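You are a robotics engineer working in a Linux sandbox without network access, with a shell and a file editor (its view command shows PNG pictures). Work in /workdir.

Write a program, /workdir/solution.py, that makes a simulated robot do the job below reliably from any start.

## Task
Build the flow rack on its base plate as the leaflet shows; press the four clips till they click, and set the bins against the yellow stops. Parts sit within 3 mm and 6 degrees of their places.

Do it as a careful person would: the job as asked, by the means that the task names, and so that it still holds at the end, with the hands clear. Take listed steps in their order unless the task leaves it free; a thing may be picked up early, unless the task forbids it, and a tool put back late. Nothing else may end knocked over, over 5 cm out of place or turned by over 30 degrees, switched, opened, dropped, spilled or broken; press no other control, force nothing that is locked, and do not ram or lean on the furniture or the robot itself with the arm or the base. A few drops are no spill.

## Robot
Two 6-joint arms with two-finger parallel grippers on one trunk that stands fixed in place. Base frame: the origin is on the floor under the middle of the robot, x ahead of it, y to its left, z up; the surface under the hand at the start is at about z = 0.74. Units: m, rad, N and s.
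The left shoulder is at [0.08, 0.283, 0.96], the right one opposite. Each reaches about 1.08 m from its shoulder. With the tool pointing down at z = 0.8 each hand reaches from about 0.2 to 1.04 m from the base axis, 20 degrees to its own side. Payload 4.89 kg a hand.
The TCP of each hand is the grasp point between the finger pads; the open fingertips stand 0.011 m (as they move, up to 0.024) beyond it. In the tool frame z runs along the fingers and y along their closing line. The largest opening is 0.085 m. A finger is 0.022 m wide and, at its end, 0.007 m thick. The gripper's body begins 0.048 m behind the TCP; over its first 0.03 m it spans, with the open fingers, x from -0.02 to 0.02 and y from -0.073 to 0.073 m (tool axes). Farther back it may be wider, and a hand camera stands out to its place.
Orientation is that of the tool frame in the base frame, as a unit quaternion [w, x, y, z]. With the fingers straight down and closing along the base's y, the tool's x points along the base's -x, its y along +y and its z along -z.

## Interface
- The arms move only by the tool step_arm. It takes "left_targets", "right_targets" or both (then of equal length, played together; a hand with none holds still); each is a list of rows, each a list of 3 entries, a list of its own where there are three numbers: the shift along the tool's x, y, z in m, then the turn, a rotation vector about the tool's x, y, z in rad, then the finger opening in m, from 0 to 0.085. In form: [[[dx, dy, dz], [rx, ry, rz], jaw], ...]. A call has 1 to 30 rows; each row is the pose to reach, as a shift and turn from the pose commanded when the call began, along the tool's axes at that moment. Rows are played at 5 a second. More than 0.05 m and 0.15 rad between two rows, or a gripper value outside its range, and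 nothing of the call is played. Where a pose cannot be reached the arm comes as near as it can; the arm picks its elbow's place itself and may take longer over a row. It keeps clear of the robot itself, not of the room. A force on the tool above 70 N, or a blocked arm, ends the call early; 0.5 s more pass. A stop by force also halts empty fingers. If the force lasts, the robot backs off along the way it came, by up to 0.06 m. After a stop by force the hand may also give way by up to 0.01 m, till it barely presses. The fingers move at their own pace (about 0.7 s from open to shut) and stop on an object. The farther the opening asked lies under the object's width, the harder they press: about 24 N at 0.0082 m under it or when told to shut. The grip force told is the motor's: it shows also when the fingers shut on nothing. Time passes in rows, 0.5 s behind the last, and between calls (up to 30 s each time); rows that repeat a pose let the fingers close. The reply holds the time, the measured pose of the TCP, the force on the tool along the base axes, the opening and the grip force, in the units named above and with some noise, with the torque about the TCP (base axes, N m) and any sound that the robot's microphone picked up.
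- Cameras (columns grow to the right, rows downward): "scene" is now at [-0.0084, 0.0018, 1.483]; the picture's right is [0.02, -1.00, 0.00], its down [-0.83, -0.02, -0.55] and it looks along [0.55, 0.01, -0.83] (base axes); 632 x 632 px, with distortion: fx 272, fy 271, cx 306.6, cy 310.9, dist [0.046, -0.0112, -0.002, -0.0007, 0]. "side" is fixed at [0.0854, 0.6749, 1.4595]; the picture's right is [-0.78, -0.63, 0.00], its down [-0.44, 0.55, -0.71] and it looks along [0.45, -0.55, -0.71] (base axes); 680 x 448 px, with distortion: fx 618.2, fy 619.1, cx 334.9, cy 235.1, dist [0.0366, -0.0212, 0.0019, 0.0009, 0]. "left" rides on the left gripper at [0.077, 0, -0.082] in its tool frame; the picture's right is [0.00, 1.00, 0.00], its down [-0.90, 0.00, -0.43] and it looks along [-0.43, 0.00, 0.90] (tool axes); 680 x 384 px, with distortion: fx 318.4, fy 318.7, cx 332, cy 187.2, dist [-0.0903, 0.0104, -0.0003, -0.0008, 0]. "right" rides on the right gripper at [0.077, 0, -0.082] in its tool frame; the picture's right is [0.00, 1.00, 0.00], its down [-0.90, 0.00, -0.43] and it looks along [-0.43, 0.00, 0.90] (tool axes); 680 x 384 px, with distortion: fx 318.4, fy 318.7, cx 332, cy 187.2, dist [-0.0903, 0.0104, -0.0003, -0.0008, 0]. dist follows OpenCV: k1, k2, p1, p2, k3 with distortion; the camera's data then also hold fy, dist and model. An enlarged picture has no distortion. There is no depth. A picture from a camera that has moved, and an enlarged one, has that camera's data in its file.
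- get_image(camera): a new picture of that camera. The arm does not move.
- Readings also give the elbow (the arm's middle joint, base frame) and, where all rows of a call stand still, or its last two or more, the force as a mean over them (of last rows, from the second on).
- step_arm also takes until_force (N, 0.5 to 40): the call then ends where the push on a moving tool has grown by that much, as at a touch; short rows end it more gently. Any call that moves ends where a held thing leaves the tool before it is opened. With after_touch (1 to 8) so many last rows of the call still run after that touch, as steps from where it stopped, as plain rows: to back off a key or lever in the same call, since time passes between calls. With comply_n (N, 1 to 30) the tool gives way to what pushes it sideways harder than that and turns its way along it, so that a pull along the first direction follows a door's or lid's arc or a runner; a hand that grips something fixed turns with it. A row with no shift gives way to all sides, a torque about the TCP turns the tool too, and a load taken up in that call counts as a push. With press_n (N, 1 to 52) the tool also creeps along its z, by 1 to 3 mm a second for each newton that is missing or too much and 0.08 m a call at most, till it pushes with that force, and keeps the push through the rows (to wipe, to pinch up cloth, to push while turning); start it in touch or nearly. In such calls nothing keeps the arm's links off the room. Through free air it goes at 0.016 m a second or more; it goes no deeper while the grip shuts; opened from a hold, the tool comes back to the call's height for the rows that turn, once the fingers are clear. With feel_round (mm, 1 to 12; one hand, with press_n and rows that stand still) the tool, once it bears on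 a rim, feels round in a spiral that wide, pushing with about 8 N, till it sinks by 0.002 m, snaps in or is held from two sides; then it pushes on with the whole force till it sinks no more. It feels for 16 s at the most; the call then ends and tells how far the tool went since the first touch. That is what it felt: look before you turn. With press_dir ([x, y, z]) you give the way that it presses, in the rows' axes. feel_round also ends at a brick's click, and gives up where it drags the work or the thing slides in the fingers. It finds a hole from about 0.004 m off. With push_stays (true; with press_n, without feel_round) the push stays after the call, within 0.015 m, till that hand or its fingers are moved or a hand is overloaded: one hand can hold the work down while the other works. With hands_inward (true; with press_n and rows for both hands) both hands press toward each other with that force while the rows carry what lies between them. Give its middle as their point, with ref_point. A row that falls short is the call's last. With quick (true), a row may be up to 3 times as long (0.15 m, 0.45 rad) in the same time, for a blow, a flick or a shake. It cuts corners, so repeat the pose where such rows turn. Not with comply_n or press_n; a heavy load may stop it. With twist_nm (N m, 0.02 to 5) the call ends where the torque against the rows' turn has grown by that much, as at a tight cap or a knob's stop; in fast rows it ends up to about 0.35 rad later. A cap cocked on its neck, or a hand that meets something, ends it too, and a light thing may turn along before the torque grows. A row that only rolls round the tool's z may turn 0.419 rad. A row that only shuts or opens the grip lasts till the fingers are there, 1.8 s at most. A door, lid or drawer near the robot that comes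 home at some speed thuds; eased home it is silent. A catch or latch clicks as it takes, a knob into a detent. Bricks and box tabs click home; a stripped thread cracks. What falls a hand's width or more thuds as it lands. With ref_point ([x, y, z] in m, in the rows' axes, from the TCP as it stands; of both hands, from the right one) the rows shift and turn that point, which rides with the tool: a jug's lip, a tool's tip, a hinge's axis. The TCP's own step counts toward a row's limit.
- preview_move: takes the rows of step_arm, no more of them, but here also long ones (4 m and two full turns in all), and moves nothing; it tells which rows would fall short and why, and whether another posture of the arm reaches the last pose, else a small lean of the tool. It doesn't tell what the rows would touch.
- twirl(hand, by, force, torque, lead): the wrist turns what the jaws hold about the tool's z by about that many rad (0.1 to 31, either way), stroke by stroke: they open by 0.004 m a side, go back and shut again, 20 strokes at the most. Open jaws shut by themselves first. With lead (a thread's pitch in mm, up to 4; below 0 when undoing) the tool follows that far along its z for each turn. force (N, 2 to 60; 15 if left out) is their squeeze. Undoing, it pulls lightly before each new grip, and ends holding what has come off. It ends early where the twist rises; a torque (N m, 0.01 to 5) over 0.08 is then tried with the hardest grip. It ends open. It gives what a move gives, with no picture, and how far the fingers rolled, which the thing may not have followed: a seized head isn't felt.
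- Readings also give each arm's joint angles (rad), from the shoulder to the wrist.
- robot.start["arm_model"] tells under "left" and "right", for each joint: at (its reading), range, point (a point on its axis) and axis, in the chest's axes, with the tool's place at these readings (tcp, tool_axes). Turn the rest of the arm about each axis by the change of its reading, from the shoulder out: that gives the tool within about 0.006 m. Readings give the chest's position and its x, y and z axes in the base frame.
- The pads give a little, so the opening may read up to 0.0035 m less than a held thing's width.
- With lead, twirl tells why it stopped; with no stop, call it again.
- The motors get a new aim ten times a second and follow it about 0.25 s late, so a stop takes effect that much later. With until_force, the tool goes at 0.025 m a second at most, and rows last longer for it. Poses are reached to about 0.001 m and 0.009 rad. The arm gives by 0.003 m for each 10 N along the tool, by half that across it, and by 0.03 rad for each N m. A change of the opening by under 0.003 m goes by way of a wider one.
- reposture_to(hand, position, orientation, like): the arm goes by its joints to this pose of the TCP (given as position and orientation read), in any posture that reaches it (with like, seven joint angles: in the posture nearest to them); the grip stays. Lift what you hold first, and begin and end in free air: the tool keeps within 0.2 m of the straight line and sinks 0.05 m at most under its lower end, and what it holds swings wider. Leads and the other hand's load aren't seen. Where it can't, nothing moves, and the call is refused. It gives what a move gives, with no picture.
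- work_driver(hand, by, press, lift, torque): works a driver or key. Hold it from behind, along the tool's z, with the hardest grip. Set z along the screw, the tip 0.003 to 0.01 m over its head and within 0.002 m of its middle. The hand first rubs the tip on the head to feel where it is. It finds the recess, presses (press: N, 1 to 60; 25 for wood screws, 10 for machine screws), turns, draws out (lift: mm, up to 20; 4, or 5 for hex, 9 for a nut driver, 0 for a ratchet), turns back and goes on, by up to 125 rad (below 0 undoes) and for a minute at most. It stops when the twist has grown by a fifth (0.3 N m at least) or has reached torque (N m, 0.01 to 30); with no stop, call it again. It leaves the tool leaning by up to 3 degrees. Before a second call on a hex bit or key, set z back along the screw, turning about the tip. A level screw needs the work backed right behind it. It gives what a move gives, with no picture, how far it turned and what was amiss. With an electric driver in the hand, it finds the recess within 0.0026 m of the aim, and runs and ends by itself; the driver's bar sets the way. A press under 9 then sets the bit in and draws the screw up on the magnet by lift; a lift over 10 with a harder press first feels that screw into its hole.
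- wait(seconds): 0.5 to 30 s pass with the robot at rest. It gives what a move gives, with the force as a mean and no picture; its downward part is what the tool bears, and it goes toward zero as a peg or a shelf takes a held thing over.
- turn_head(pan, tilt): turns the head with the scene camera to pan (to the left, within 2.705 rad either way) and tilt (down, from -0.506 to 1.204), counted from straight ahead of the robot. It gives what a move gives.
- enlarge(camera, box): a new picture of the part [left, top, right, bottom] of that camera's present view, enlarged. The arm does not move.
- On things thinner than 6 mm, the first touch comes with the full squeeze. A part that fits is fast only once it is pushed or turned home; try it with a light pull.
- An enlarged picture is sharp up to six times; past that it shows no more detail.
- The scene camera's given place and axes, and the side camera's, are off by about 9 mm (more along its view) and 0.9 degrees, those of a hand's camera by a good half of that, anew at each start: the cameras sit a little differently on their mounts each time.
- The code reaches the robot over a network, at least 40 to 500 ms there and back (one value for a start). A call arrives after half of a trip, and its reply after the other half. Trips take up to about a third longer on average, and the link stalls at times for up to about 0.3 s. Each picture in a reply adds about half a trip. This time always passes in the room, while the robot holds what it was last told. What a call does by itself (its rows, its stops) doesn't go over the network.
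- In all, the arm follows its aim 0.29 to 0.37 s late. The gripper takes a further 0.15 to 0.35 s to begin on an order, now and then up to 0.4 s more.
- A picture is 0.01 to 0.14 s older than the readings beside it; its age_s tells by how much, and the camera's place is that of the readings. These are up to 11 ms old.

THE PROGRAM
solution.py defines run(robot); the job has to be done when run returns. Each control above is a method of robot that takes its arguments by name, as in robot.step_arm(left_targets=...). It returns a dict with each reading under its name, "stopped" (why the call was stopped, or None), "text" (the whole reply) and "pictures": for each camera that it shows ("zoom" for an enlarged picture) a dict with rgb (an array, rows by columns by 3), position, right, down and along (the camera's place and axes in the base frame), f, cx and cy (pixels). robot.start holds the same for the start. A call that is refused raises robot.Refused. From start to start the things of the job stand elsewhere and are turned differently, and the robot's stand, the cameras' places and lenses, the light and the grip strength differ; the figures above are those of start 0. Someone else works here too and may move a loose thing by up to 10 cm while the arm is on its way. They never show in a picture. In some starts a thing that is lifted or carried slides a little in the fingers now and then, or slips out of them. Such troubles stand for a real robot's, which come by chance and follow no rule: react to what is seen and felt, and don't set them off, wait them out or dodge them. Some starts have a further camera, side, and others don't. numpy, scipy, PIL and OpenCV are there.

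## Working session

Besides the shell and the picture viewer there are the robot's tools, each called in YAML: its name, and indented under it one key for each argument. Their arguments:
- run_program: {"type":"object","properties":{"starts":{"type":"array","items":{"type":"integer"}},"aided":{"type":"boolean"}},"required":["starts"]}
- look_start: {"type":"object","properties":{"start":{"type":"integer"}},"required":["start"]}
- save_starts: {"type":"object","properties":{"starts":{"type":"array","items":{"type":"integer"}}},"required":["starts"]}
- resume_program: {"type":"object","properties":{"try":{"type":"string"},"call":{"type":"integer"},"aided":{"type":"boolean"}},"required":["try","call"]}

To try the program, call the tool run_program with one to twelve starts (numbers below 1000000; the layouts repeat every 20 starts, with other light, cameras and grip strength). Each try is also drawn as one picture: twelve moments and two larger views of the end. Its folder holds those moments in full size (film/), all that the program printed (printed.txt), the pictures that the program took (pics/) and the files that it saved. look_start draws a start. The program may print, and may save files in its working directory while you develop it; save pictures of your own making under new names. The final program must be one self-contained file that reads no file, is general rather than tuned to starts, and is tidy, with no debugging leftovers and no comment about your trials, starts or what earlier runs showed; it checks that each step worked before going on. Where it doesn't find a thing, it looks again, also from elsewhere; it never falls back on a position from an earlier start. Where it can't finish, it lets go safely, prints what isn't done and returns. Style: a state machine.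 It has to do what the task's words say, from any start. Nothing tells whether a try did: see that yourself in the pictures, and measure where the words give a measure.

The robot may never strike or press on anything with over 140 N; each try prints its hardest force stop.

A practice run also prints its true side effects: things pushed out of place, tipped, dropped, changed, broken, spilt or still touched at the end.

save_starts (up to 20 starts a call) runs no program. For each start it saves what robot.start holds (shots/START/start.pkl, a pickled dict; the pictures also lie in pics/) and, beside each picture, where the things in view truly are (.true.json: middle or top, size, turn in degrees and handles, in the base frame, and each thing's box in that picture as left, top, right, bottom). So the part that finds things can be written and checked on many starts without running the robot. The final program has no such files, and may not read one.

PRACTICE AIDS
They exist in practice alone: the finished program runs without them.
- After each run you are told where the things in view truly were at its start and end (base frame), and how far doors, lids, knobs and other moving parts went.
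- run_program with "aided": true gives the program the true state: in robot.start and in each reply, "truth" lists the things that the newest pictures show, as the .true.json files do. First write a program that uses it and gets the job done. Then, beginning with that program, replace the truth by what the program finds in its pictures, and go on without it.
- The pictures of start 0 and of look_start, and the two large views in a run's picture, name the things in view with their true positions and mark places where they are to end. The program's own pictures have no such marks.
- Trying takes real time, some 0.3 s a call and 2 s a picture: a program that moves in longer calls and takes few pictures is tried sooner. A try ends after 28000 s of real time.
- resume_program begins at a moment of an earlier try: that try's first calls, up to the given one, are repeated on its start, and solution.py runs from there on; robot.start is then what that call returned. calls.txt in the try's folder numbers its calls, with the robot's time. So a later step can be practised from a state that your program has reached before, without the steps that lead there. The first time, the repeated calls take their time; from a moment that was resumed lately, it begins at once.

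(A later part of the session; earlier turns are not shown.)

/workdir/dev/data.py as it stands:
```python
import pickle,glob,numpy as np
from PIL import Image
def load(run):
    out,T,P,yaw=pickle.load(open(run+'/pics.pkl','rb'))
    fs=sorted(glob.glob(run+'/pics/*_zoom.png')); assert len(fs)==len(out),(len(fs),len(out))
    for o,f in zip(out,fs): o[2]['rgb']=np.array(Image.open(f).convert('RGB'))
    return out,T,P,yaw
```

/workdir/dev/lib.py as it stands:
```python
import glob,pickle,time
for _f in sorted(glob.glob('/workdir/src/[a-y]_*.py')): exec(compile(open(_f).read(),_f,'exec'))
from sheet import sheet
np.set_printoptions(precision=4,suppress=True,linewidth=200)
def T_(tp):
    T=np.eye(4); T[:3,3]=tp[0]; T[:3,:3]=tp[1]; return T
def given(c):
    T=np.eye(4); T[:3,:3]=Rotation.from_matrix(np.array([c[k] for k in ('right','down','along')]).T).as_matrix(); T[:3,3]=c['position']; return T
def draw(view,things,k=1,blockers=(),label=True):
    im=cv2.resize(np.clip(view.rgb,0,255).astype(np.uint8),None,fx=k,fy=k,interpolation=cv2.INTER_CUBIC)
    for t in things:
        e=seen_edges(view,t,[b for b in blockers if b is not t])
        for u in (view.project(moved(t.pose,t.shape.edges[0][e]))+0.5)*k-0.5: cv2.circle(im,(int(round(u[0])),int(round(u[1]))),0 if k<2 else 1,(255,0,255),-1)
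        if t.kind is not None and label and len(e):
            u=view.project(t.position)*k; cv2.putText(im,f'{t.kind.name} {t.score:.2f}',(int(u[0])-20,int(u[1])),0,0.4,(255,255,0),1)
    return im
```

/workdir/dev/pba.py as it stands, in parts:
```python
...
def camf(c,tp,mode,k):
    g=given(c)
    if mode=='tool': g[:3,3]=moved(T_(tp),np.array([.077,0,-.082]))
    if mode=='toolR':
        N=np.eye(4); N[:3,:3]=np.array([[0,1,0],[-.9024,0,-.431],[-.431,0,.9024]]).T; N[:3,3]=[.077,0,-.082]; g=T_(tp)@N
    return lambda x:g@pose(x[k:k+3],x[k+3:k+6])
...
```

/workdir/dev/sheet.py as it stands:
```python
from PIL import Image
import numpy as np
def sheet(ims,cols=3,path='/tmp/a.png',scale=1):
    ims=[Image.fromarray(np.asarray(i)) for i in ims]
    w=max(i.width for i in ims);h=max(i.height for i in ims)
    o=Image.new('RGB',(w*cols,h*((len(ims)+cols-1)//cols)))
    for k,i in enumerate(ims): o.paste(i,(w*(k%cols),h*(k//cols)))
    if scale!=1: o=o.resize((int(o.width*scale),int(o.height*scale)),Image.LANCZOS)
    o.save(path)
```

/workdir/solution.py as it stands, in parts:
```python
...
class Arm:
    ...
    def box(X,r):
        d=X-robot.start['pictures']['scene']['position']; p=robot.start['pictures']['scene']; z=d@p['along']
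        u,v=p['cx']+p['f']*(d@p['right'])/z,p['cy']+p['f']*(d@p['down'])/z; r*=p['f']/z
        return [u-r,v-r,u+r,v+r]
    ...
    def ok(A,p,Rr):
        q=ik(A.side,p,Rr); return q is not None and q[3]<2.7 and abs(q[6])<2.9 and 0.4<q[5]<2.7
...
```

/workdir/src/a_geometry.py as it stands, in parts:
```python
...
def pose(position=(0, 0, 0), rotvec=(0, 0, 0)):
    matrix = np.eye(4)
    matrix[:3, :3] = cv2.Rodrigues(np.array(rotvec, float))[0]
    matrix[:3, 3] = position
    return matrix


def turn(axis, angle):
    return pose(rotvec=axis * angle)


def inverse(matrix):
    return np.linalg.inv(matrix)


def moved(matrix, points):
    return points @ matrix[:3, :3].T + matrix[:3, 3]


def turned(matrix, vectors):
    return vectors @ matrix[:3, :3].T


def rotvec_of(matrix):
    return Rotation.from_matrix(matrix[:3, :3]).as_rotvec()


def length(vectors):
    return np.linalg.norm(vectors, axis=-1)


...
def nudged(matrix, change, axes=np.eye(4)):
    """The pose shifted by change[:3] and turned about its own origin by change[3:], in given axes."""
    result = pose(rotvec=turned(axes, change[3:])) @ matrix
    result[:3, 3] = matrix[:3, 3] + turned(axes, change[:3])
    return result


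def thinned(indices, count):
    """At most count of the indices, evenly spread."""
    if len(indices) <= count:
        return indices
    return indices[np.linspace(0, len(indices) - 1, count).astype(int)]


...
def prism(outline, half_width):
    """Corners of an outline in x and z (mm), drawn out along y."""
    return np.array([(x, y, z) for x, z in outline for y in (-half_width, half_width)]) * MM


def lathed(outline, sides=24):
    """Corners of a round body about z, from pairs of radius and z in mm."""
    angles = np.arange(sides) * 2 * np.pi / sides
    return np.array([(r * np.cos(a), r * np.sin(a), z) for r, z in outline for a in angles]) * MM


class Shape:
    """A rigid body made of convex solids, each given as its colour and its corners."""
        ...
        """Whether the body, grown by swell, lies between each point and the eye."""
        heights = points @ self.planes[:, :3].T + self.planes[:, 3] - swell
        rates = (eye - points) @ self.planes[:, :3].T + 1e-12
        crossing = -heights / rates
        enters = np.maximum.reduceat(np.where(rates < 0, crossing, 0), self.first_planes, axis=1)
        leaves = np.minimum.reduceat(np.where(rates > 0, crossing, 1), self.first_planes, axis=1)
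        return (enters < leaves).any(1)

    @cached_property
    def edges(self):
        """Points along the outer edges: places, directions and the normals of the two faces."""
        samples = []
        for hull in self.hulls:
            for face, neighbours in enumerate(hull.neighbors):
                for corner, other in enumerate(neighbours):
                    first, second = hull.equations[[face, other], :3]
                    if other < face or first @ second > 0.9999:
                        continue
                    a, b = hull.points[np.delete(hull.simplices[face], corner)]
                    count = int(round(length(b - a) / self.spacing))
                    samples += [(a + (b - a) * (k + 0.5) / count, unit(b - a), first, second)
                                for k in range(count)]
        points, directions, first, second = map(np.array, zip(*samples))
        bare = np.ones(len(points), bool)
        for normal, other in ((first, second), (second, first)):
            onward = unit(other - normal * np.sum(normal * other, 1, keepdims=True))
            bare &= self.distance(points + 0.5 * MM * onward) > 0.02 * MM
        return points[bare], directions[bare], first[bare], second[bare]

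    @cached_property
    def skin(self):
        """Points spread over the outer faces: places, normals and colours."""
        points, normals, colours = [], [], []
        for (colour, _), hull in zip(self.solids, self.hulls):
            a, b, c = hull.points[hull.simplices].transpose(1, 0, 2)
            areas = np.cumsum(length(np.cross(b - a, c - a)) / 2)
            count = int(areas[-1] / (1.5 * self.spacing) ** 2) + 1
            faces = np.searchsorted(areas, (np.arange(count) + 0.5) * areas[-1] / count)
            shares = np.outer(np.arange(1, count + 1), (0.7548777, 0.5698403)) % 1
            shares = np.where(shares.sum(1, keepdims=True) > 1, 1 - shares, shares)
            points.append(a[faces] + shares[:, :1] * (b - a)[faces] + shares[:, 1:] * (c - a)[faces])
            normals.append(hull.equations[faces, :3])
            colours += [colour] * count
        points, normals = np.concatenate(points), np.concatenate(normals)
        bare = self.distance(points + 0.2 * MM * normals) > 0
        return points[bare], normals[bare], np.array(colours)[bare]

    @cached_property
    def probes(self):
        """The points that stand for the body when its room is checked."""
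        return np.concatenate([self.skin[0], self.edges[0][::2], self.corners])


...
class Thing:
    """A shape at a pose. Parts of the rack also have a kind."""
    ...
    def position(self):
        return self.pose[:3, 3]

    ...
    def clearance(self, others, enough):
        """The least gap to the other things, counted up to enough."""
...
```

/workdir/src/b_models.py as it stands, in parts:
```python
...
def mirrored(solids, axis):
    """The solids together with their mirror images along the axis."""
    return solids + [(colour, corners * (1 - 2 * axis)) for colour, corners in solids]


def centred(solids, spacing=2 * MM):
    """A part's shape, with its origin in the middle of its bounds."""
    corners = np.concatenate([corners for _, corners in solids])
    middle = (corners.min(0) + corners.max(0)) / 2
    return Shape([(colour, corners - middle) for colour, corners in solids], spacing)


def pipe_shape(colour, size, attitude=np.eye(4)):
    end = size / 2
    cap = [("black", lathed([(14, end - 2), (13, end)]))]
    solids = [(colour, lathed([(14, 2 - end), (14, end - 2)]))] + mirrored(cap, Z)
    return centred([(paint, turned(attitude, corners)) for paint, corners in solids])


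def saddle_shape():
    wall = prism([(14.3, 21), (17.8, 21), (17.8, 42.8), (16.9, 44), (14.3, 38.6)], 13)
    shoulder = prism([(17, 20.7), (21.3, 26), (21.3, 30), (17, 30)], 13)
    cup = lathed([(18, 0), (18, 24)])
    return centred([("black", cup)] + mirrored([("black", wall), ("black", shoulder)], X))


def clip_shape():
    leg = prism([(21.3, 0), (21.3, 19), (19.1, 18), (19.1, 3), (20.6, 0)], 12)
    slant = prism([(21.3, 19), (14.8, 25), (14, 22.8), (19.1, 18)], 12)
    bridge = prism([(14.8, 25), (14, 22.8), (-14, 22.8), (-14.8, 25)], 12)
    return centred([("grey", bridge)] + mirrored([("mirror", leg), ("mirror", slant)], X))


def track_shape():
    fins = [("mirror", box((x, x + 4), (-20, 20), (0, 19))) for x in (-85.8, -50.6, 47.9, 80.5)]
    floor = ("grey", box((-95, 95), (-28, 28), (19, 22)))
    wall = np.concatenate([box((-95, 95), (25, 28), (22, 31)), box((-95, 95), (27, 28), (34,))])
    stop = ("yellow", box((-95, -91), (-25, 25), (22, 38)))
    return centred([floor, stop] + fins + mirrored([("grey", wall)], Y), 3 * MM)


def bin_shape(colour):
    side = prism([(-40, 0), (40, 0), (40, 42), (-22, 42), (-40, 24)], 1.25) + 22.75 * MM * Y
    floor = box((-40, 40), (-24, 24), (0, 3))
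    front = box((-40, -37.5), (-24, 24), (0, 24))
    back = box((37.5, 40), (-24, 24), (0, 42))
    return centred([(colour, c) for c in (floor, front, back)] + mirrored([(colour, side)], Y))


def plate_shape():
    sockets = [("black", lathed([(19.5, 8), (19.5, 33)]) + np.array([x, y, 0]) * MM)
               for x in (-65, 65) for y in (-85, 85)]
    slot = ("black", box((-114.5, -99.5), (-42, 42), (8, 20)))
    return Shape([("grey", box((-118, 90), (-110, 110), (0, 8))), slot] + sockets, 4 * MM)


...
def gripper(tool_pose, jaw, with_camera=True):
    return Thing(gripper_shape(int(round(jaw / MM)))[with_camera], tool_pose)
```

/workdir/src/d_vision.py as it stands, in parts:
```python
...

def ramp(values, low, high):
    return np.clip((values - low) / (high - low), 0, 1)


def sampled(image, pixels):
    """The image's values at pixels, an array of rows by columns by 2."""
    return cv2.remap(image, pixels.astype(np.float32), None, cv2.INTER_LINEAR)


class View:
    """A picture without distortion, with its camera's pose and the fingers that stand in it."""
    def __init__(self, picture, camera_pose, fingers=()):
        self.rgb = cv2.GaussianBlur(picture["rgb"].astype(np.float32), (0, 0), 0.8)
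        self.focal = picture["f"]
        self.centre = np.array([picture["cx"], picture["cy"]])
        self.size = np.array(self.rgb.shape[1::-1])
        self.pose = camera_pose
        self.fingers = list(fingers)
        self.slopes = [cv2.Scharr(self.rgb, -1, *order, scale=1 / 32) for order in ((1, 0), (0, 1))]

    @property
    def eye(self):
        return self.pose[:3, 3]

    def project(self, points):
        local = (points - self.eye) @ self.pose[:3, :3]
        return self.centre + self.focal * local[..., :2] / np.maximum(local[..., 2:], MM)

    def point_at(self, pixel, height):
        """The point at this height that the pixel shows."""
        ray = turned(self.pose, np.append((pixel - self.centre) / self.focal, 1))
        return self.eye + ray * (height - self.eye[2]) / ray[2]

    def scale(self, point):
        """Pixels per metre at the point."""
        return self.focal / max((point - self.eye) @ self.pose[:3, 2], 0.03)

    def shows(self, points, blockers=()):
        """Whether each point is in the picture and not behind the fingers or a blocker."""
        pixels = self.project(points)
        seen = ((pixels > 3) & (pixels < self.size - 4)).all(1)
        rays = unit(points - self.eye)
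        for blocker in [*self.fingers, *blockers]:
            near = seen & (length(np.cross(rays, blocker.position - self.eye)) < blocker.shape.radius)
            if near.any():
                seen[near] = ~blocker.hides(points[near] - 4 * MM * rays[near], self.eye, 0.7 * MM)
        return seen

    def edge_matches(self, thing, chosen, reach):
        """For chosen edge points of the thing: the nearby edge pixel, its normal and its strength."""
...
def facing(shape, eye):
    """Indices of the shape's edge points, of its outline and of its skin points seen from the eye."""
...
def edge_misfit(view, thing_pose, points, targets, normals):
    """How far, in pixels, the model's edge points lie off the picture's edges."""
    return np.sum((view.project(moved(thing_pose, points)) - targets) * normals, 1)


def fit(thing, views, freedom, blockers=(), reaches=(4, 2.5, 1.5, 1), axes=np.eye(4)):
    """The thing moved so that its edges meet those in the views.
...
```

```bash
cd /workdir; python3 - <<'EOF'
s=open('src/b_models.py').read()
s=s.replace('''    cap = [("black", lathed([(14, end - 2), (13, end)]))]
    solids = [(colour, lathed([(14, 2 - end), (14, end - 2)]))] + mirrored(cap, Z)''','''    cap = [("black", lathed([(14, end - 4), (14, end - 2), (12, end)]))]
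    solids = [(colour, lathed([(14, 4 - end), (14, end - 4)]))] + mirrored(cap, Z)''')
s=s.replace("[(19.5, 8), (19.5, 33)]","[(18.45, 8), (18.45, 33)]").replace("box((-114.5, -99.5), (-42, 42), (8, 20))","box((-113.9, -98.2), (-41.9, 41.9), (8, 21))")
s=s.replace('''    return Shape([("grey", box((-118, 90), (-110, 110), (0, 8))), slot] + sockets, 4 * MM)''','''    plate = ("grey", box((-117.8, 89.8), (-109.8, 109.8), (0, 8)))
    return Shape([plate, slot] + sockets, 4 * MM)''')
open('src/b_models.py','w').write(s)
EOF
cd dev; cat > t2.py <<'EOF'
from pba import *
M=pickle.load(open('mounts.pkl','rb'))
S={'long cream post':pipe_shape('cream',95),'short blue post':pipe_shape('blue',70),'black pipe saddle':saddle_shape(),'grey pipe rail':pipe_shape('grey',210,turn(X,np.pi/2)),'white glide track':track_shape(),'small red bin':bin_shape('red'),'small yellow bin':bin_shape('yellow'),'green sign':centred([('green',box((-1.5,1.5),(-35,35),(0,46)))]),'steel pipe clip':clip_shape()}
import collections
for r in (100,105,118):
    out,T,Pp,yaw=load(f'../runs/006_start{r}')
    th=[(t['name'],Thing(S[t['name']],pose(t['centre'],[0,0,(t['yaw']+90)*DEG]))) for t in T]+[('plate',Thing(plate_shape(),pose(Pp)))]
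    for side in ('left','right'):
        C=collections.defaultdict(list); tb=[]
        for o in out:
            if o[1]!=side: continue
            v=View(o[2],camf(o[2],o[3],'tool',0)(M[f'{r}{side[0]}','tool']),[gripper(T_(o[3]),0.085,False)])
            im=v.rgb; m=(im[...,2]>1.4*im[...,0])&(im[...,1]>1.25*im[...,0])&(im[...,2]>im[...,1]); t0=np.median(im[m],0); tb.append(t0)
            for n,t in th:
                sk=facing(t.shape,tuple(moved(inverse(t.pose),v.eye).round(3)))[2]; p=moved(t.pose,t.shape.skin[0][sk]); ok=v.shows(p,[b for _,b in th if b is not t])
                if ok.sum()<5: continue
                for c,k in zip(sampled(im,v.project(p[ok])[None])[0],t.shape.skin[2][sk][ok]): C[n[-9:],str(k)].append([c[0]/c[1],c[2]/c[1],c.max()/t0[1]])
        tb=np.array(tb); print(r,side,'table',tb.min(0).round(),tb.max(0).round(),np.median(tb/tb[:,1:2],0).round(2),'plate',np.median(C['plate','grey'],0).round(2))
        if (r,side) in((105,'left'),(105,'right')):
            for k,c in C.items():
                if k[1]!='black' or 'sad' in k[0]: print('   ',k,*[np.percentile(np.array(c)[:,i],[10,50,90]).round(2) for i in range(3)])
EOF
python3 t2.py 2>&1 | grep -v -i 'warn\|for c,k'
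```

```text
100 left table [ 51.  98. 125.] [ 65. 122. 157.] [0.52 1.   1.29] plate [0.94 0.97 1.28]
100 right table [ 45.  99. 130.] [ 63. 128. 165.] [0.47 1.   1.3 ] plate [0.92 0.98 1.18]
105 left table [ 58. 100. 119.] [ 68. 130. 153.] [0.57 1.   1.19] plate [1.03 0.9  1.34]
    ('ream post', 'cream') [0.84 0.97 1.04] [0.82 0.88 0.98] [0.79 1.07 1.32]
    ('pe saddle', 'black') [0.57 1.01 1.05] [0.9  0.94 1.19] [0.2  0.39 0.59]
    ('blue post', 'blue') [0.39 0.47 0.72] [1.31 1.54 1.7 ] [0.59 0.75 0.97]
    ('pipe rail', 'grey') [0.98 1.02 1.02] [0.9  0.92 0.95] [0.72 1.02 1.27]
    ('ide track', 'grey') [1.   1.05 1.06] [0.86 0.88 0.91] [1.   1.38 1.84]
    ('ide track', 'yellow') [1.08 1.22 1.3 ] [0.27 0.42 0.81] [0.86 0.97 1.4 ]
    ('ellow bin', 'yellow') [1.06 1.22 1.67] [0.02 0.31 0.52] [0.62 0.87 1.62]
    ('reen sign', 'green') [0.42 0.58 0.97] [0.53 0.69 0.91] [0.53 0.78 1.08]
    ('pipe clip', 'grey') [0.97 1.02 1.03] [0.92 0.94 0.96] [1.14 1.79 2.1 ]
    ('plate', 'grey') [1.02 1.03 1.04] [0.89 0.9  0.91] [0.89 1.34 1.56]
    ('l red bin', 'red') [1.49 2.41 7.3 ] [0.62 0.9  1.12] [0.59 0.89 1.27]
105 right table [ 75. 144. 172.] [107. 199. 237.] [0.54 1.   1.19] plate [1.01 0.92 1.23]
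    ('ream post', 'cream') [0.85 0.97 1.02] [0.83 0.88 0.97] [0.77 1.   1.21]
    ('blue post', 'blue') [0.45 0.54 0.72] [1.35 1.51 1.65] [0.55 0.74 0.97]
    ('pipe rail', 'grey') [0.94 0.99 1.  ] [0.92 0.94 0.98] [0.72 1.   1.22]
    ('ide track', 'grey') [0.99 1.01 1.03] [0.88 0.91 1.  ] [0.93 1.38 1.63]
    ('ide track', 'yellow') [0.85 1.09 1.23] [0.35 0.56 0.89] [0.9  1.09 1.42]
    ('l red bin', 'red') [1.39 2.2  3.26] [0.86 1.11 1.17] [0.55 0.77 1.05]
    ('plate', 'grey') [1.   1.01 1.01] [0.91 0.92 0.92] [0.9  1.23 1.46]
    ('pe saddle', 'black') [0.6  1.   1.03] [0.91 0.94 1.17] [0.24 0.38 0.53]
    ('reen sign', 'green') [0.39 0.58 0.98] [0.53 0.7  0.93] [0.5  0.69 0.95]
    ('pipe clip', 'grey') [0.96 1.   1.  ] [0.92 1.   1.  ] [1.07 1.49 1.76]
    ('ellow bin', 'yellow') [1.04 1.28 1.4 ] [0.12 0.49 0.66] [0.65 1.03 1.39]
118 left table [ 57. 103. 131.] [ 70. 123. 154.] [0.55 1.   1.27] plate [1.   0.96 1.2 ]
118 right table [ 60. 119. 148.] [ 80. 154. 189.] [0.53 1.   1.24] plate [0.99 0.94 1.17]
```

```bash
cd /workdir/dev; cat > t3.py <<'EOF'
from pba import *
import json
from PIL import Image
M=pickle.load(open('mounts.pkl','rb')); P=pickle.load(open('../runs/005_start0/pics.pkl','rb'))
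v=View(P[20][2],camf(P[20][2],P[20][3],'tool',0)(M['0L','tool'])); print('BR',v.point_at(np.array([(1243-1156)/.85,(987-981)/.85]),0.742))
def L(n):
    c={k:np.array(x) if isinstance(x,list) else x for k,x in json.load(open(f'../runs/002_start0/pics/{n}_zoom.json')).items()}; c['rgb']=np.array(Image.open(f'../runs/002_start0/pics/{n}_zoom.png').convert('RGB')); return c
c=L('006'); v=View(c,given(c)); pl=Thing(plate_shape(),pose([.546,.06,.74])); f=fit(pl,[v],[.02]*6,reaches=(25,20,12,6,3,2,1)); print(f.position,rotvec_of(f.pose))
cam=pl.pose@inverse(f.pose)@v.pose; v=View(L('001'),cam)
px=np.array([(35,458),(526,546),(597,126),(30,54)])
def cs(x): return moved(pose([x[0],x[1],.742],[0,0,x[2]]),np.array([[0,x[3],0],[0,-x[3],0],[x[4],-x[3],x[5]],[x[4],x[3],x[5]]]))
r=least_squares(lambda x:(v.project(cs(x))-px).ravel(),[.75,.1,0,.2,.1,.28]); print(r.x,r.fun.round(1),cs(r.x))
# part spread in plate frame
A=[]
for s in range(20):
    T=json.load(open(f'../shots/{s}/pics/000_side.true.json'))['things']+json.load(open(f'../shots/{s}/pics/000_scene.true.json'))['things']
    sg=[t for t in T if 'sign' in t['name']][0]; yaw=np.radians((sg['yaw']+180)%180-90); F=pose([*sg['centre'][:2],.74],[0,0,yaw])@pose([.24,0,0])
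    q={(t['name'],*moved(inverse(F),np.array(t['centre'])).round(3).tolist(),round(t['yaw']+90-yaw/DEG)) for t in T}; A+=q
    print(s,F[:2,3].round(3),round(yaw/DEG),[k[1:] for k in q if 'rail' in k[0]])
for n in sorted({a[0] for a in A}):
    p=np.array([a[1:3] for a in A if a[0]==n]); print(n,p.min(0),p.max(0))
EOF
python3 t3.py
```

```text
BR [ 0.6892 -0.0648  0.742 ]
[0.5382 0.0379 0.7295] [-0.0097  0.0377 -0.0088]
[ 0.7382  0.1413 -0.2234  0.2116  0.1445  0.2659] [-0.  -0.2  0.3  0.2 -0.3 -0.1  0.   0. ] [[ 0.785   0.3476  0.742 ]
 [ 0.6913 -0.065   0.742 ]
 [ 0.8322 -0.097   1.0079]
 [ 0.9259  0.3156  1.0079]]
0 [0.546 0.06 ] 0 [(0.014, 0.064, 0.022, 215), (-0.01, -0.16, 0.02, 90)]
1 [0.768 0.075] 45 [(-0.009, -0.16, 0.02, 90), (0.01, 0.01, 0.022, 110)]
2 [0.662 0.111] 45 [(-0.01, 0.159, 0.02, 90), (0.01, -0.066, 0.022, 152)]
3 [ 0.662 -0.031] 45 [(-0.009, -0.16, 0.02, 90), (0.025, -0.006, 0.022, 183)]
4 [ 0.662 -0.031] 45 [(-0.009, -0.16, 0.02, 90), (-0.009, 0.16, 0.02, 90)]
5 [ 0.496 -0.34 ] 0 [(-0.01, -0.16, 0.02, 90), (-0.018, 0.083, 0.022, 34)]
6 [0.697 0.146] 45 [(-0.017, -0.021, 0.022, -7), (-0.009, 0.16, 0.02, 90)]
7 [0.697 0.146] 45 [(-0.01, -0.161, 0.02, 90), (0.022, 0.058, 0.022, 181)]
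8 [0.662 0.04 ] 45 [(-0.027, -0.128, 0.014, 90), (-0.01, -0.161, 0.02, 90)]
9 [0.733 0.111] 45 [(-0.011, 0.16, 0.02, 90), (-0.015, -0.079, 0.022, 172)]
10 [0.627 0.075] 45 [(-0.009, -0.16, 0.02, 90), (-0.014, 0.123, 0.014, -90)]
11 [0.662 0.111] 45 [(0.027, -0.034, 0.022, -92), (-0.01, -0.161, 0.02, 90)]
12 [ 0.496 -0.29 ] 0 [(-0.01, 0.16, 0.02, 90), (-0.015, -0.056, 0.022, 29)]
13 [0.697 0.005] 45 [(-0.01, 0.159, 0.02, 90), (0.043, -0.044, 0.022, 149)]
14 [0.627 0.075] 45 [(-0.01, 0.161, 0.02, 90), (0.021, -0.029, 0.022, -35)]
15 [0.627 0.075] 45 [(0.001, 0.021, 0.022, 18), (-0.01, 0.161, 0.02, 90)]
16 [0.733 0.111] 45 [(-0.01, -0.161, 0.02, 90), (-0.011, 0.16, 0.02, 90)]
17 [0.496 0.01 ] 0 [(0.0, -0.039, 0.022, 196), (-0.01, 0.16, 0.02, 90)]
18 [ 0.496 -0.29 ] 0 [(-0.01, -0.16, 0.02, 90), (-0.003, -0.024, 0.022, -2)]
19 [0.627 0.075] 45 [(0.002, -0.001, 0.022, 55), (-0.01, 0.161, 0.02, 90)]
black pipe saddle [-0.272 -0.296] [-0.13   0.207]
green sign [-0.24  0.  ] [-0.24  0.  ]
grey pipe rail [-0.027 -0.161] [0.043 0.161]
long cream post [-0.296 -0.313] [-0.013  0.292]
short blue post [-0.281 -0.308] [0.129 0.283]
small red bin [-0.177  0.14 ] [-0.133  0.254]
small yellow bin [-0.193 -0.292] [-0.072 -0.18 ]
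steel pipe clip [-0.215 -0.108] [-0.14   0.098]
white glide track [-0.026 -0.272] [0.121 0.26 ]
```

```bash
cd /workdir
cat > src/c_kinds.py <<'EOF'


# ------------------------------------------------------------------------- the parts and the leaflet

@dataclass(frozen=True, eq=False)
class Grip:
    """A way to hold a part: the fingers close along an axis of the part, their tips at a spot."""
    axis: np.ndarray
    width: float
    spots: tuple
    cost: float = 0.0


def grip(axis, width, spots, cost=0.0):
    return Grip(axis, width * MM, tuple(np.array(spots) * MM), cost)


@dataclass(frozen=True, eq=False)
class Kind:
    """A kind of part. Its first rest is upright; the others are ways to lie after a fall."""
    name: str
    shape: Shape
    rests: tuple = (np.eye(4),)
    twins: tuple = (np.eye(4),)
    spin_axis: np.ndarray = None
    grips: tuple = ()
    fallen_grips: tuple = ()


UPRIGHT, HALF_TURN = np.eye(4), turn(Z, np.pi)
OVERTURNED, ON_SIDE, ON_END = turn(X, np.pi), turn(X, np.pi / 2), turn(Y, np.pi / 2)


def post_kind(name, colour, size):
    return Kind(name, pipe_shape(colour, size), (UPRIGHT, ON_END), (UPRIGHT, OVERTURNED), Z,
                grips=(grip(Y, 28, [(0, 0, size / 2 - 30), (0, 0, size / 2 - 20)]),))


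def bin_kind(colour):
    rests = (UPRIGHT, OVERTURNED, ON_SIDE, ON_SIDE.T, ON_END, ON_END.T)
    return Kind(f"{colour} bin", bin_shape(colour), rests, grips=(grip(Y, 48, [(2, 0, -1)]),))


LONG_POST = post_kind("cream post", "grey", 95)
SHORT_POST = post_kind("blue post", "blue", 70)
SADDLE = Kind("saddle", saddle_shape(), (UPRIGHT, OVERTURNED, ON_SIDE, turn(Y, 83 * DEG)),
              (UPRIGHT, HALF_TURN),
              grips=(grip(X, 35.6, [(0, 0, 10)]), grip(Y, 36, [(0, 0, -14)], 1)))
RAIL = Kind("rail", pipe_shape("grey", 210, ON_SIDE), twins=(UPRIGHT, HALF_TURN), spin_axis=Y,
            grips=(grip(X, 28, [(0, 0, -7)]),))
CLIP = Kind("clip", clip_shape(), (UPRIGHT, OVERTURNED, ON_SIDE, ON_END), (UPRIGHT, HALF_TURN),
            grips=(grip(X, 42.6, [(0, 0, -7)]), grip(Y, 24, [(0, 0, 8)], 2)))
TRACK = Kind("track", track_shape(), (UPRIGHT, OVERTURNED, ON_SIDE, ON_SIDE.T),
             grips=(grip(Y, 56, [(0, 0, 2)]),))
RED_BIN, YELLOW_BIN = bin_kind("red"), bin_kind("yellow")
SIGN = Kind("sign", centred([("green", box((0, 3), (0, 70), (0, 46)))]), (UPRIGHT, ON_END),
            (UPRIGHT, HALF_TURN), grips=(grip(Y, 70, [(0, 0, 5)]),))
PLATE = Kind("base plate", plate_shape())
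LEAFLET = Kind("leaflet", centred([("grey", prism([(0, 0), (145, 268), (146, 0)], 211))], 12 * MM))
PART_KINDS = (LONG_POST, SHORT_POST, SADDLE, RAIL, CLIP, TRACK, YELLOW_BIN, RED_BIN, SIGN)
EOF
python3 - <<'EOF'
s=open('/workdir/src/d_vision.py').read()
s=s.replace('''    def shows(self, points''','''    @cached_property
    def colours(self):
        """For each colour, a picture of how well it matches; the blue table sets the balance."""
        red, green, blue = self.rgb.transpose(2, 0, 1)
        table = (blue > 1.5 * red) & (green > 1.3 * red) & (blue > green) & (blue < 1.45 * green)
        if table.mean() > 0.01:
            gain = np.array([0.53, 1, 1.32]) / np.median(self.rgb[table], 0)
        else:
            gain = 1 / 120
        balanced = (self.rgb * gain + 0.02).astype(np.float32)
        red, green, blue = balanced.transpose(2, 0, 1)
        warmth, coolness, value = red / green, blue / green, balanced.max(2)
        paleness = balanced.min(2) / value
        bluish = ramp(warmth, 0.85, 0.7) * ramp(coolness, 1.05, 1.18)
        return {"table": bluish * ramp(coolness, 1.6, 1.45) * ramp(value, 0.5, 0.7),
                "blue": bluish * ramp(coolness, 1.4, 1.52) * ramp(value, 0.25, 0.4),
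                "black": ramp(value, 0.8, 0.6) * ramp(warmth, 1.5, 1.25) * ramp(coolness, 0.6, 0.8),
                "grey": ramp(paleness, 0.6, 0.75) * ramp(value, 0.5, 0.7),
                "red": ramp(warmth, 1.4, 1.7) * ramp(coolness, 0.45, 0.65),
                "yellow": ramp(coolness, 0.8, 0.65) * ramp(warmth, 0.95, 1.08) * ramp(warmth, 1.9, 1.6),
                "green": ramp(warmth, 0.85, 0.72) * ramp(coolness, 1.05, 0.92)}

    @cached_property
    def layers(self):
        """Pictures of the edge strength in each direction, then those of the colours."""
        dx, dy = self.slopes
        xx, yy, xy = (dx * dx).sum(2), (dy * dy).sum(2), (dx * dy).sum(2)
        angle = 0.5 * np.arctan2(2 * xy, xx - yy)
        size = np.maximum(np.sqrt(xx + yy) - 1.5, 0)
        edges = [size / (size + 6) * np.cos(angle - k * np.pi / DIRECTIONS) ** 8 for k in range(DIRECTIONS)]
        return edges + [self.colours[name] for name in COLOURS]

    def coarse_layers(self, shrink):
        """The layers made smaller, with widened edges and a margin."""
        if shrink not in self.coarse:
            spread = np.ones((2 * int(1.4 * shrink + 0.5) + 1,) * 2)
            layers = [cv2.dilate(layer, spread) for layer in self.layers[:DIRECTIONS]]
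            layers = [cv2.resize(layer, None, fx=1 / shrink, fy=1 / shrink, interpolation=cv2.INTER_AREA)
                      for layer in layers + self.layers[DIRECTIONS:]]
            self.coarse[shrink] = np.pad((255 * np.array(layers)).astype(np.uint8),
                                         ((0, 0), (MARGIN, MARGIN), (MARGIN, MARGIN)), constant_values=90)
        return self.coarse[shrink]

    def colour_at(self, points, colour):
        return sampled(self.colours[colour], self.project(points)[None])[0]

    def shows(self, points''')
s=s.replace('''        self.fingers = list(fingers)
''','''        self.fingers = list(fingers)
        self.coarse = {}
''')
s=s.replace('''def ramp(''','''COLOURS = ("black", "blue", "green", "grey", "red", "yellow")
DIRECTIONS = 8
MARGIN = 100
PATCH = 0.06
ON_LEVEL = (0.02, 0.02, 0, 0, 0, 0.3)


def ramp(''')
s+='''

def rated(thing, views, blockers=()):
    """The thing with its score: from 0 to 1, how well its outline and colours agree with the views."""
    shape = thing.shape
    strengths, colours, coverage = [np.zeros(5)], [np.zeros(1)], 0
    for view in views:
        _, outline, skin = facing(shape, tuple(moved(inverse(thing.pose), view.eye).round(3)))
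        seen = outline[view.shows(moved(thing.pose, shape.edges[0][outline]), blockers)]
        if len(seen) < 10:
            continue
        coverage += len(seen) / len(outline)
        pixels = max(MM * view.scale(thing.position), 2)
        targets, normals, strength = view.edge_matches(thing, seen, pixels)
        misfit = edge_misfit(view, thing.pose, shape.edges[0][seen], targets, normals)
        strengths.append(np.minimum(1.6 * strength, 1) * np.exp(-(misfit / pixels) ** 2))
        points, paints = moved(thing.pose, shape.skin[0][skin]), shape.skin[2][skin]
        shown = view.shows(points, blockers)
        colours += [view.colour_at(points[shown & (paints == paint)], paint) for paint in set(paints[shown])]
    score = np.concatenate(strengths).mean() * min(1.15 * np.concatenate(colours).mean(), 1)
    return Thing(shape, thing.pose, thing.kind, float(score * min(coverage / 0.4, 1)))


def slide_model(view, thing, headings, reach):
    """The thing at the heading and the place within reach where it best meets a coarse picture."""
    shape = thing.shape
    cell = max(1.2 * MM, shape.radius / 65, reach / 45)
    shrink = max(round(2 * cell * view.scale(thing.position)) / 2, 1)
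    half = min(int(reach * view.scale(thing.position) / shrink) + 1, MARGIN // 2 - 1)
    layers = view.coarse_layers(shrink)
    windows = np.lib.stride_tricks.sliding_window_view(layers, (2 * half + 1,) * 2, axis=(1, 2))

    def response(layer, pixels):
        corners = np.round((pixels + 0.5) / shrink - 0.5).astype(int) + MARGIN - half
        columns, rows = np.clip(corners, 0, np.array(windows.shape[2:0:-1]) - 1).T
        return windows[layer, rows, columns].sum(0, dtype=np.uint16) / (255.0 * max(len(pixels), 1))

    best = thing.at(thing.pose)
    for heading in headings:
        trial = nudged(thing.pose, heading * np.eye(6)[5])
        _, outline, skin = facing(shape, tuple((moved(inverse(trial), view.eye) / 0.03).round() * 0.03))
        outline, skin = thinned(outline, 120), thinned(skin, 40)
        scores = response(DIRECTIONS + np.searchsorted(COLOURS, shape.skin[2][skin]),
                          view.project(moved(trial, shape.skin[0][skin])))
        if scores.max() < 0.2:
            break
        if scores.max() < max(best.score, 0.5):
            continue
        points, directions = (values[outline] for values in shape.edges[:2])
        pixels = view.project(moved(trial, points))
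        along = view.project(moved(trial, points + MM * directions)) - pixels
        layer = np.round(np.arctan2(-along[:, 0], along[:, 1]) * DIRECTIONS / np.pi).astype(int)
        scores = np.minimum(1.15 * scores, 1) * response(layer % DIRECTIONS, pixels)
        if scores.max() > best.score:
            shift = (np.array(np.unravel_index(scores.argmax(), scores.shape))[::-1] - half) * shrink
            trial[:3, 3] = view.point_at(view.project(thing.position) + shift, thing.position[2])
            best = Thing(shape, trial, thing.kind, scores.max())
    return best


def search_patch(views, guess, reach=0.65 * PATCH):
    """Rough finds of a thing that lies as the guess does, within reach of it and at any heading."""
    kind = guess.kind
    step = min(15 * DEG, max(7 * MM / guess.shape.radius, 3 * DEG))
    up = turned(inverse(guess.pose), Z)
    if kind.spin_axis is not None and abs(up @ kind.spin_axis) > 0.9:
        headings = [0]
    else:
        alike = kind.spin_axis is not None or any(turned(twin, up) @ up > 0.9 for twin in kind.twins[1:])
        headings = np.arange(0, np.pi if alike else 2 * np.pi, step)
    showing = [view for view in views if view.shows(guess.position[None])[0]]
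    showing.sort(key=lambda view: np.abs(view.project(guess.position) / view.size - 0.5).max())
    finds = []
    for view in showing[:2]:
        rough = slide_model(view, guess, headings, reach)
        if rough.score > 0.25:
            finds.append(slide_model(view, rough, np.linspace(-step, step, 7), 10 * MM))
    return finds


def distinct(finds, count):
    """The best finds, leaving out those that repeat a better one."""
    kept = []
    for find in sorted(finds, key=lambda thing: -thing.score):
        if len(kept) < count and all(length(find.position - other.position) > 8 * MM
                                     or abs(find.pose - other.pose).max() > 0.2 for other in kept):
            kept.append(find)
    return kept
'''
open('/workdir/src/d_vision.py','w').write(s)
EOF
cd dev; cat >> lib.py <<'EOF'
NAMES={'long cream post':LONG_POST,'short blue post':SHORT_POST,'black pipe saddle':SADDLE,'grey pipe rail':RAIL,'white glide track':TRACK,'small red bin':RED_BIN,'small yellow bin':YELLOW_BIN,'green sign':SIGN,'steel pipe clip':CLIP}
def err(t,T):
    c=[x for x in T if NAMES.get(x['name']) is t.kind]
    if not c: return None
    x=min(c,key=lambda x:length(x['centre']-t.position)); d=(t.position-x['centre'])*1000
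    per=360 if len(t.kind.twins)==1 else 180
    a=(np.degrees(np.arctan2(-t.pose[0,1],t.pose[1,1]))-x['yaw']-90+per/2)%per-per/2
    return np.r_[d,0 if 'post' in t.kind.name else a].round(1)
EOF
cat > t4.py <<'EOF'
from pba import *
M=pickle.load(open('mounts.pkl','rb'))
for r in (100,105,118):
    out,T,Pp,yaw=load(f'../runs/006_start{r}')
    vs=[View(o[2],camf(o[2],o[3],'tool',0)(M[f'{r}{o[1][0]}','tool']),[gripper(T_(o[3]),0.085,False)]) for o in out if o[0]=='tile']
    F=pose(Pp); allf=[]
    for k in PART_KINDS:
        t0=time.time(); f=[]
        for x in np.arange(-0.3,0.2,PATCH):
            for y in np.arange(-0.36,0.37,PATCH):
                f+=search_patch(vs,Thing(k.shape,F@pose([x,y,-k.shape.low[2]+{RAIL:.006,SIGN:.003}.get(k,0)]),k))
        t1=time.time(); f=distinct(f,24); g=[rated(fit(t,vs,[.02,.02,.005*(k is RAIL),0,0,.3]),vs) for t in f]
        for a,b in zip(f,g): b.rough=a.score
        allf+=g; print(k.name,round(t1-t0,1),round(time.time()-t1,1),end='; ')
    print(); keep=[Thing(PLATE.shape,F,PLATE)]
    for t in sorted(allf,key=lambda t:-t.score):
        if t.score>0.25 and t.clearance(keep,0)>-1.2*MM and min(o.clearance([t],0) for o in keep)>-2*MM: keep.append(t)
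    for k in PART_KINDS: print('  ',k.name,*[f"{t.rough:.2f}/{t.score:.2f}"+(str(err(t,T)) if abs(err(t,T)[:2]).max()<20 else '?') for t in keep if t.kind is k])
    sheet([draw(v,keep) for v in vs],3,f'/tmp/s{r}.png')
EOF
python3 t4.py
```

```text
cream post 1.3 0.6; blue post 0.2 0.5; saddle 0.6 0.6; rail 1.9 0.7; clip 0.9 0.5; track 2.8 0.8; yellow bin 0.5 0.2; red bin 0.5 0.1; sign 0.3 0.2; 
   cream post 0.86/0.88[0.4 0.3 0.5 0. ] 0.88/0.88[-0.  -0.3  0.5  0. ] 0.44/0.26?
   blue post 0.68/0.74[-0.4  0.1  0.   0. ] 0.73/0.71[-0.4  0.2  0.   0. ] 0.62/0.54[0.8 0.7 0.  0. ] 0.55/0.53[0.8 0.7 0.  0. ]
   saddle 0.81/0.80[-0.2  0.3  0.  -0.3] 0.74/0.72[ 0.2  0.3  0.  -0.1] 0.71/0.72[-0.5  0.2  0.  -0.6] 0.51/0.72[ 0.2  0.8  0.  -0.4]
   rail 0.69/0.93[ 0.2  0.   0.5 -0. ] 0.68/0.82? 0.67/0.79? 0.64/0.74[ 0.3  0.5  1.2 -0.2] 0.52/0.62?
   clip 0.84/0.79? 0.79/0.77[-0.4 -0.3 -0.5  0.5] 0.81/0.76? 0.79/0.76? 0.78/0.66? 0.59/0.38? 0.55/0.26?
   track 0.86/0.84[0.5 0.1 0.  0.4] 0.65/0.49?
   yellow bin 0.85/0.75[-0.5 -0.6  0.   0.2] 0.60/0.42? 0.47/0.32?
   red bin 0.81/0.86[0.8 0.6 0.  0.4]
   sign 0.70/0.60[-0.3  0.3  0.   0.1] 0.43/0.59? 0.41/0.44? 0.42/0.39? 0.37/0.39? 0.33/0.37? 0.27/0.32? 0.36/0.31? 0.34/0.29?
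cream post 1.1 0.6; blue post 0.1 0.4; saddle 0.6 0.6; rail 2.1 0.9; clip 0.9 0.4; track 3.2 0.8; yellow bin 0.3 0.0; red bin 0.4 0.2; sign 0.3 0.2; 
   cream post 0.88/0.89[0.8 0.3 0.5 0. ] 0.83/0.89[0.9 0.1 0.5 0. ] 0.39/0.89[0.8 0.2 0.5 0. ] 0.41/0.31?
   blue post 0.76/0.76[ 0.4 -0.3  0.   0. ] 0.71/0.75[1.  0.1 0.  0. ]
   saddle 0.74/0.81[ 0.6 -0.1  0.   0.3] 0.74/0.76[ 0.3  0.4  0.  -0.4] 0.71/0.71[ 1.5 -0.2  0.   0.2] 0.81/0.69[ 0.4 -0.   0.   1. ]
   rail 0.70/0.92[ 1.1  0.2  0.2 -0.1] 0.68/0.66[ 1.5 -0.6 -0.9  0.1] 0.62/0.55?
   clip 0.72/0.80[ 0.5  0.  -0.5 -0.2] 0.77/0.79? 0.79/0.74? 0.81/0.72? 0.71/0.46? 0.59/0.44? 0.60/0.39? 0.55/0.29? 0.64/0.28?
   track 0.75/0.84[1.  0.1 0.  0.4] 0.76/0.73[1.3 0.6 0.  0.2] 0.70/0.43?
   yellow bin 0.74/0.56[ 1.1 -0.   0.   0.2]
   red bin 0.81/0.85[ 1.1 -0.3  0.   0.3]
   sign 0.34/0.42? 0.30/0.36? 0.68/0.33[-1.   6.8  0.  -0.9] 0.27/0.31? 0.58/0.28[  1.  -17.3   0.   -0.2]
cream post 1.1 0.6; blue post 0.1 0.4; saddle 0.5 0.6; rail 1.8 0.8; clip 0.8 0.4; track 3.0 0.8; yellow bin 0.5 0.3; red bin 0.4 0.1; sign 0.3 0.3; 
   cream post 0.75/0.78[-0.6  0.   0.5  0. ] 0.74/0.69[ 0.4 -0.3  0.5  0. ] 0.45/0.28?
   blue post 0.79/0.74[-0.1 -0.1  0.   0. ] 0.68/0.69[-0.8 -0.1  0.   0. ] 0.67/0.69[-0.8 -0.1  0.   0. ]
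   saddle 0.77/0.77[-0.8 -0.   0.  -0.2] 0.73/0.77[-0.7  0.5  0.   0.1] 0.73/0.71[-0.3  0.4  0.   0.2] 0.73/0.67[-0.6  0.3  0.  -0.1]
   rail 0.69/0.92[-0.3  0.2 -0.2 -0. ] 0.71/0.69? 0.68/0.62? 0.72/0.62[ 2.   0.4 -0.2  1.8] 0.64/0.54? 0.55/0.37?
   clip 0.83/0.78? 0.76/0.76[-0.7  0.6 -0.5 -0.4] 0.69/0.75[-0.7  0.6 -0.5 -0.4] 0.74/0.74? 0.74/0.67? 0.67/0.44? 0.60/0.42? 0.83/0.40? 0.60/0.39? 0.55/0.33?
   track 0.75/0.81[  -0.9    0.4    0.  -179.9] 0.55/0.36?
   yellow bin 0.90/0.89[-0.3  0.2  0.   0.1] 0.85/0.80[  -0.8    0.1    0.  -179.9] 0.60/0.41?
   red bin 0.75/0.76[0.1 0.3 0.  0.2]
   sign 0.73/0.55[-0.5  0.2  0.  -0. ] 0.39/0.49? 0.41/0.48? 0.38/0.40? 0.45/0.40? 0.52/0.39? 0.33/0.38? 0.27/0.35? 0.26/0.32? 0.37/0.31? 0.26/0.29?
```

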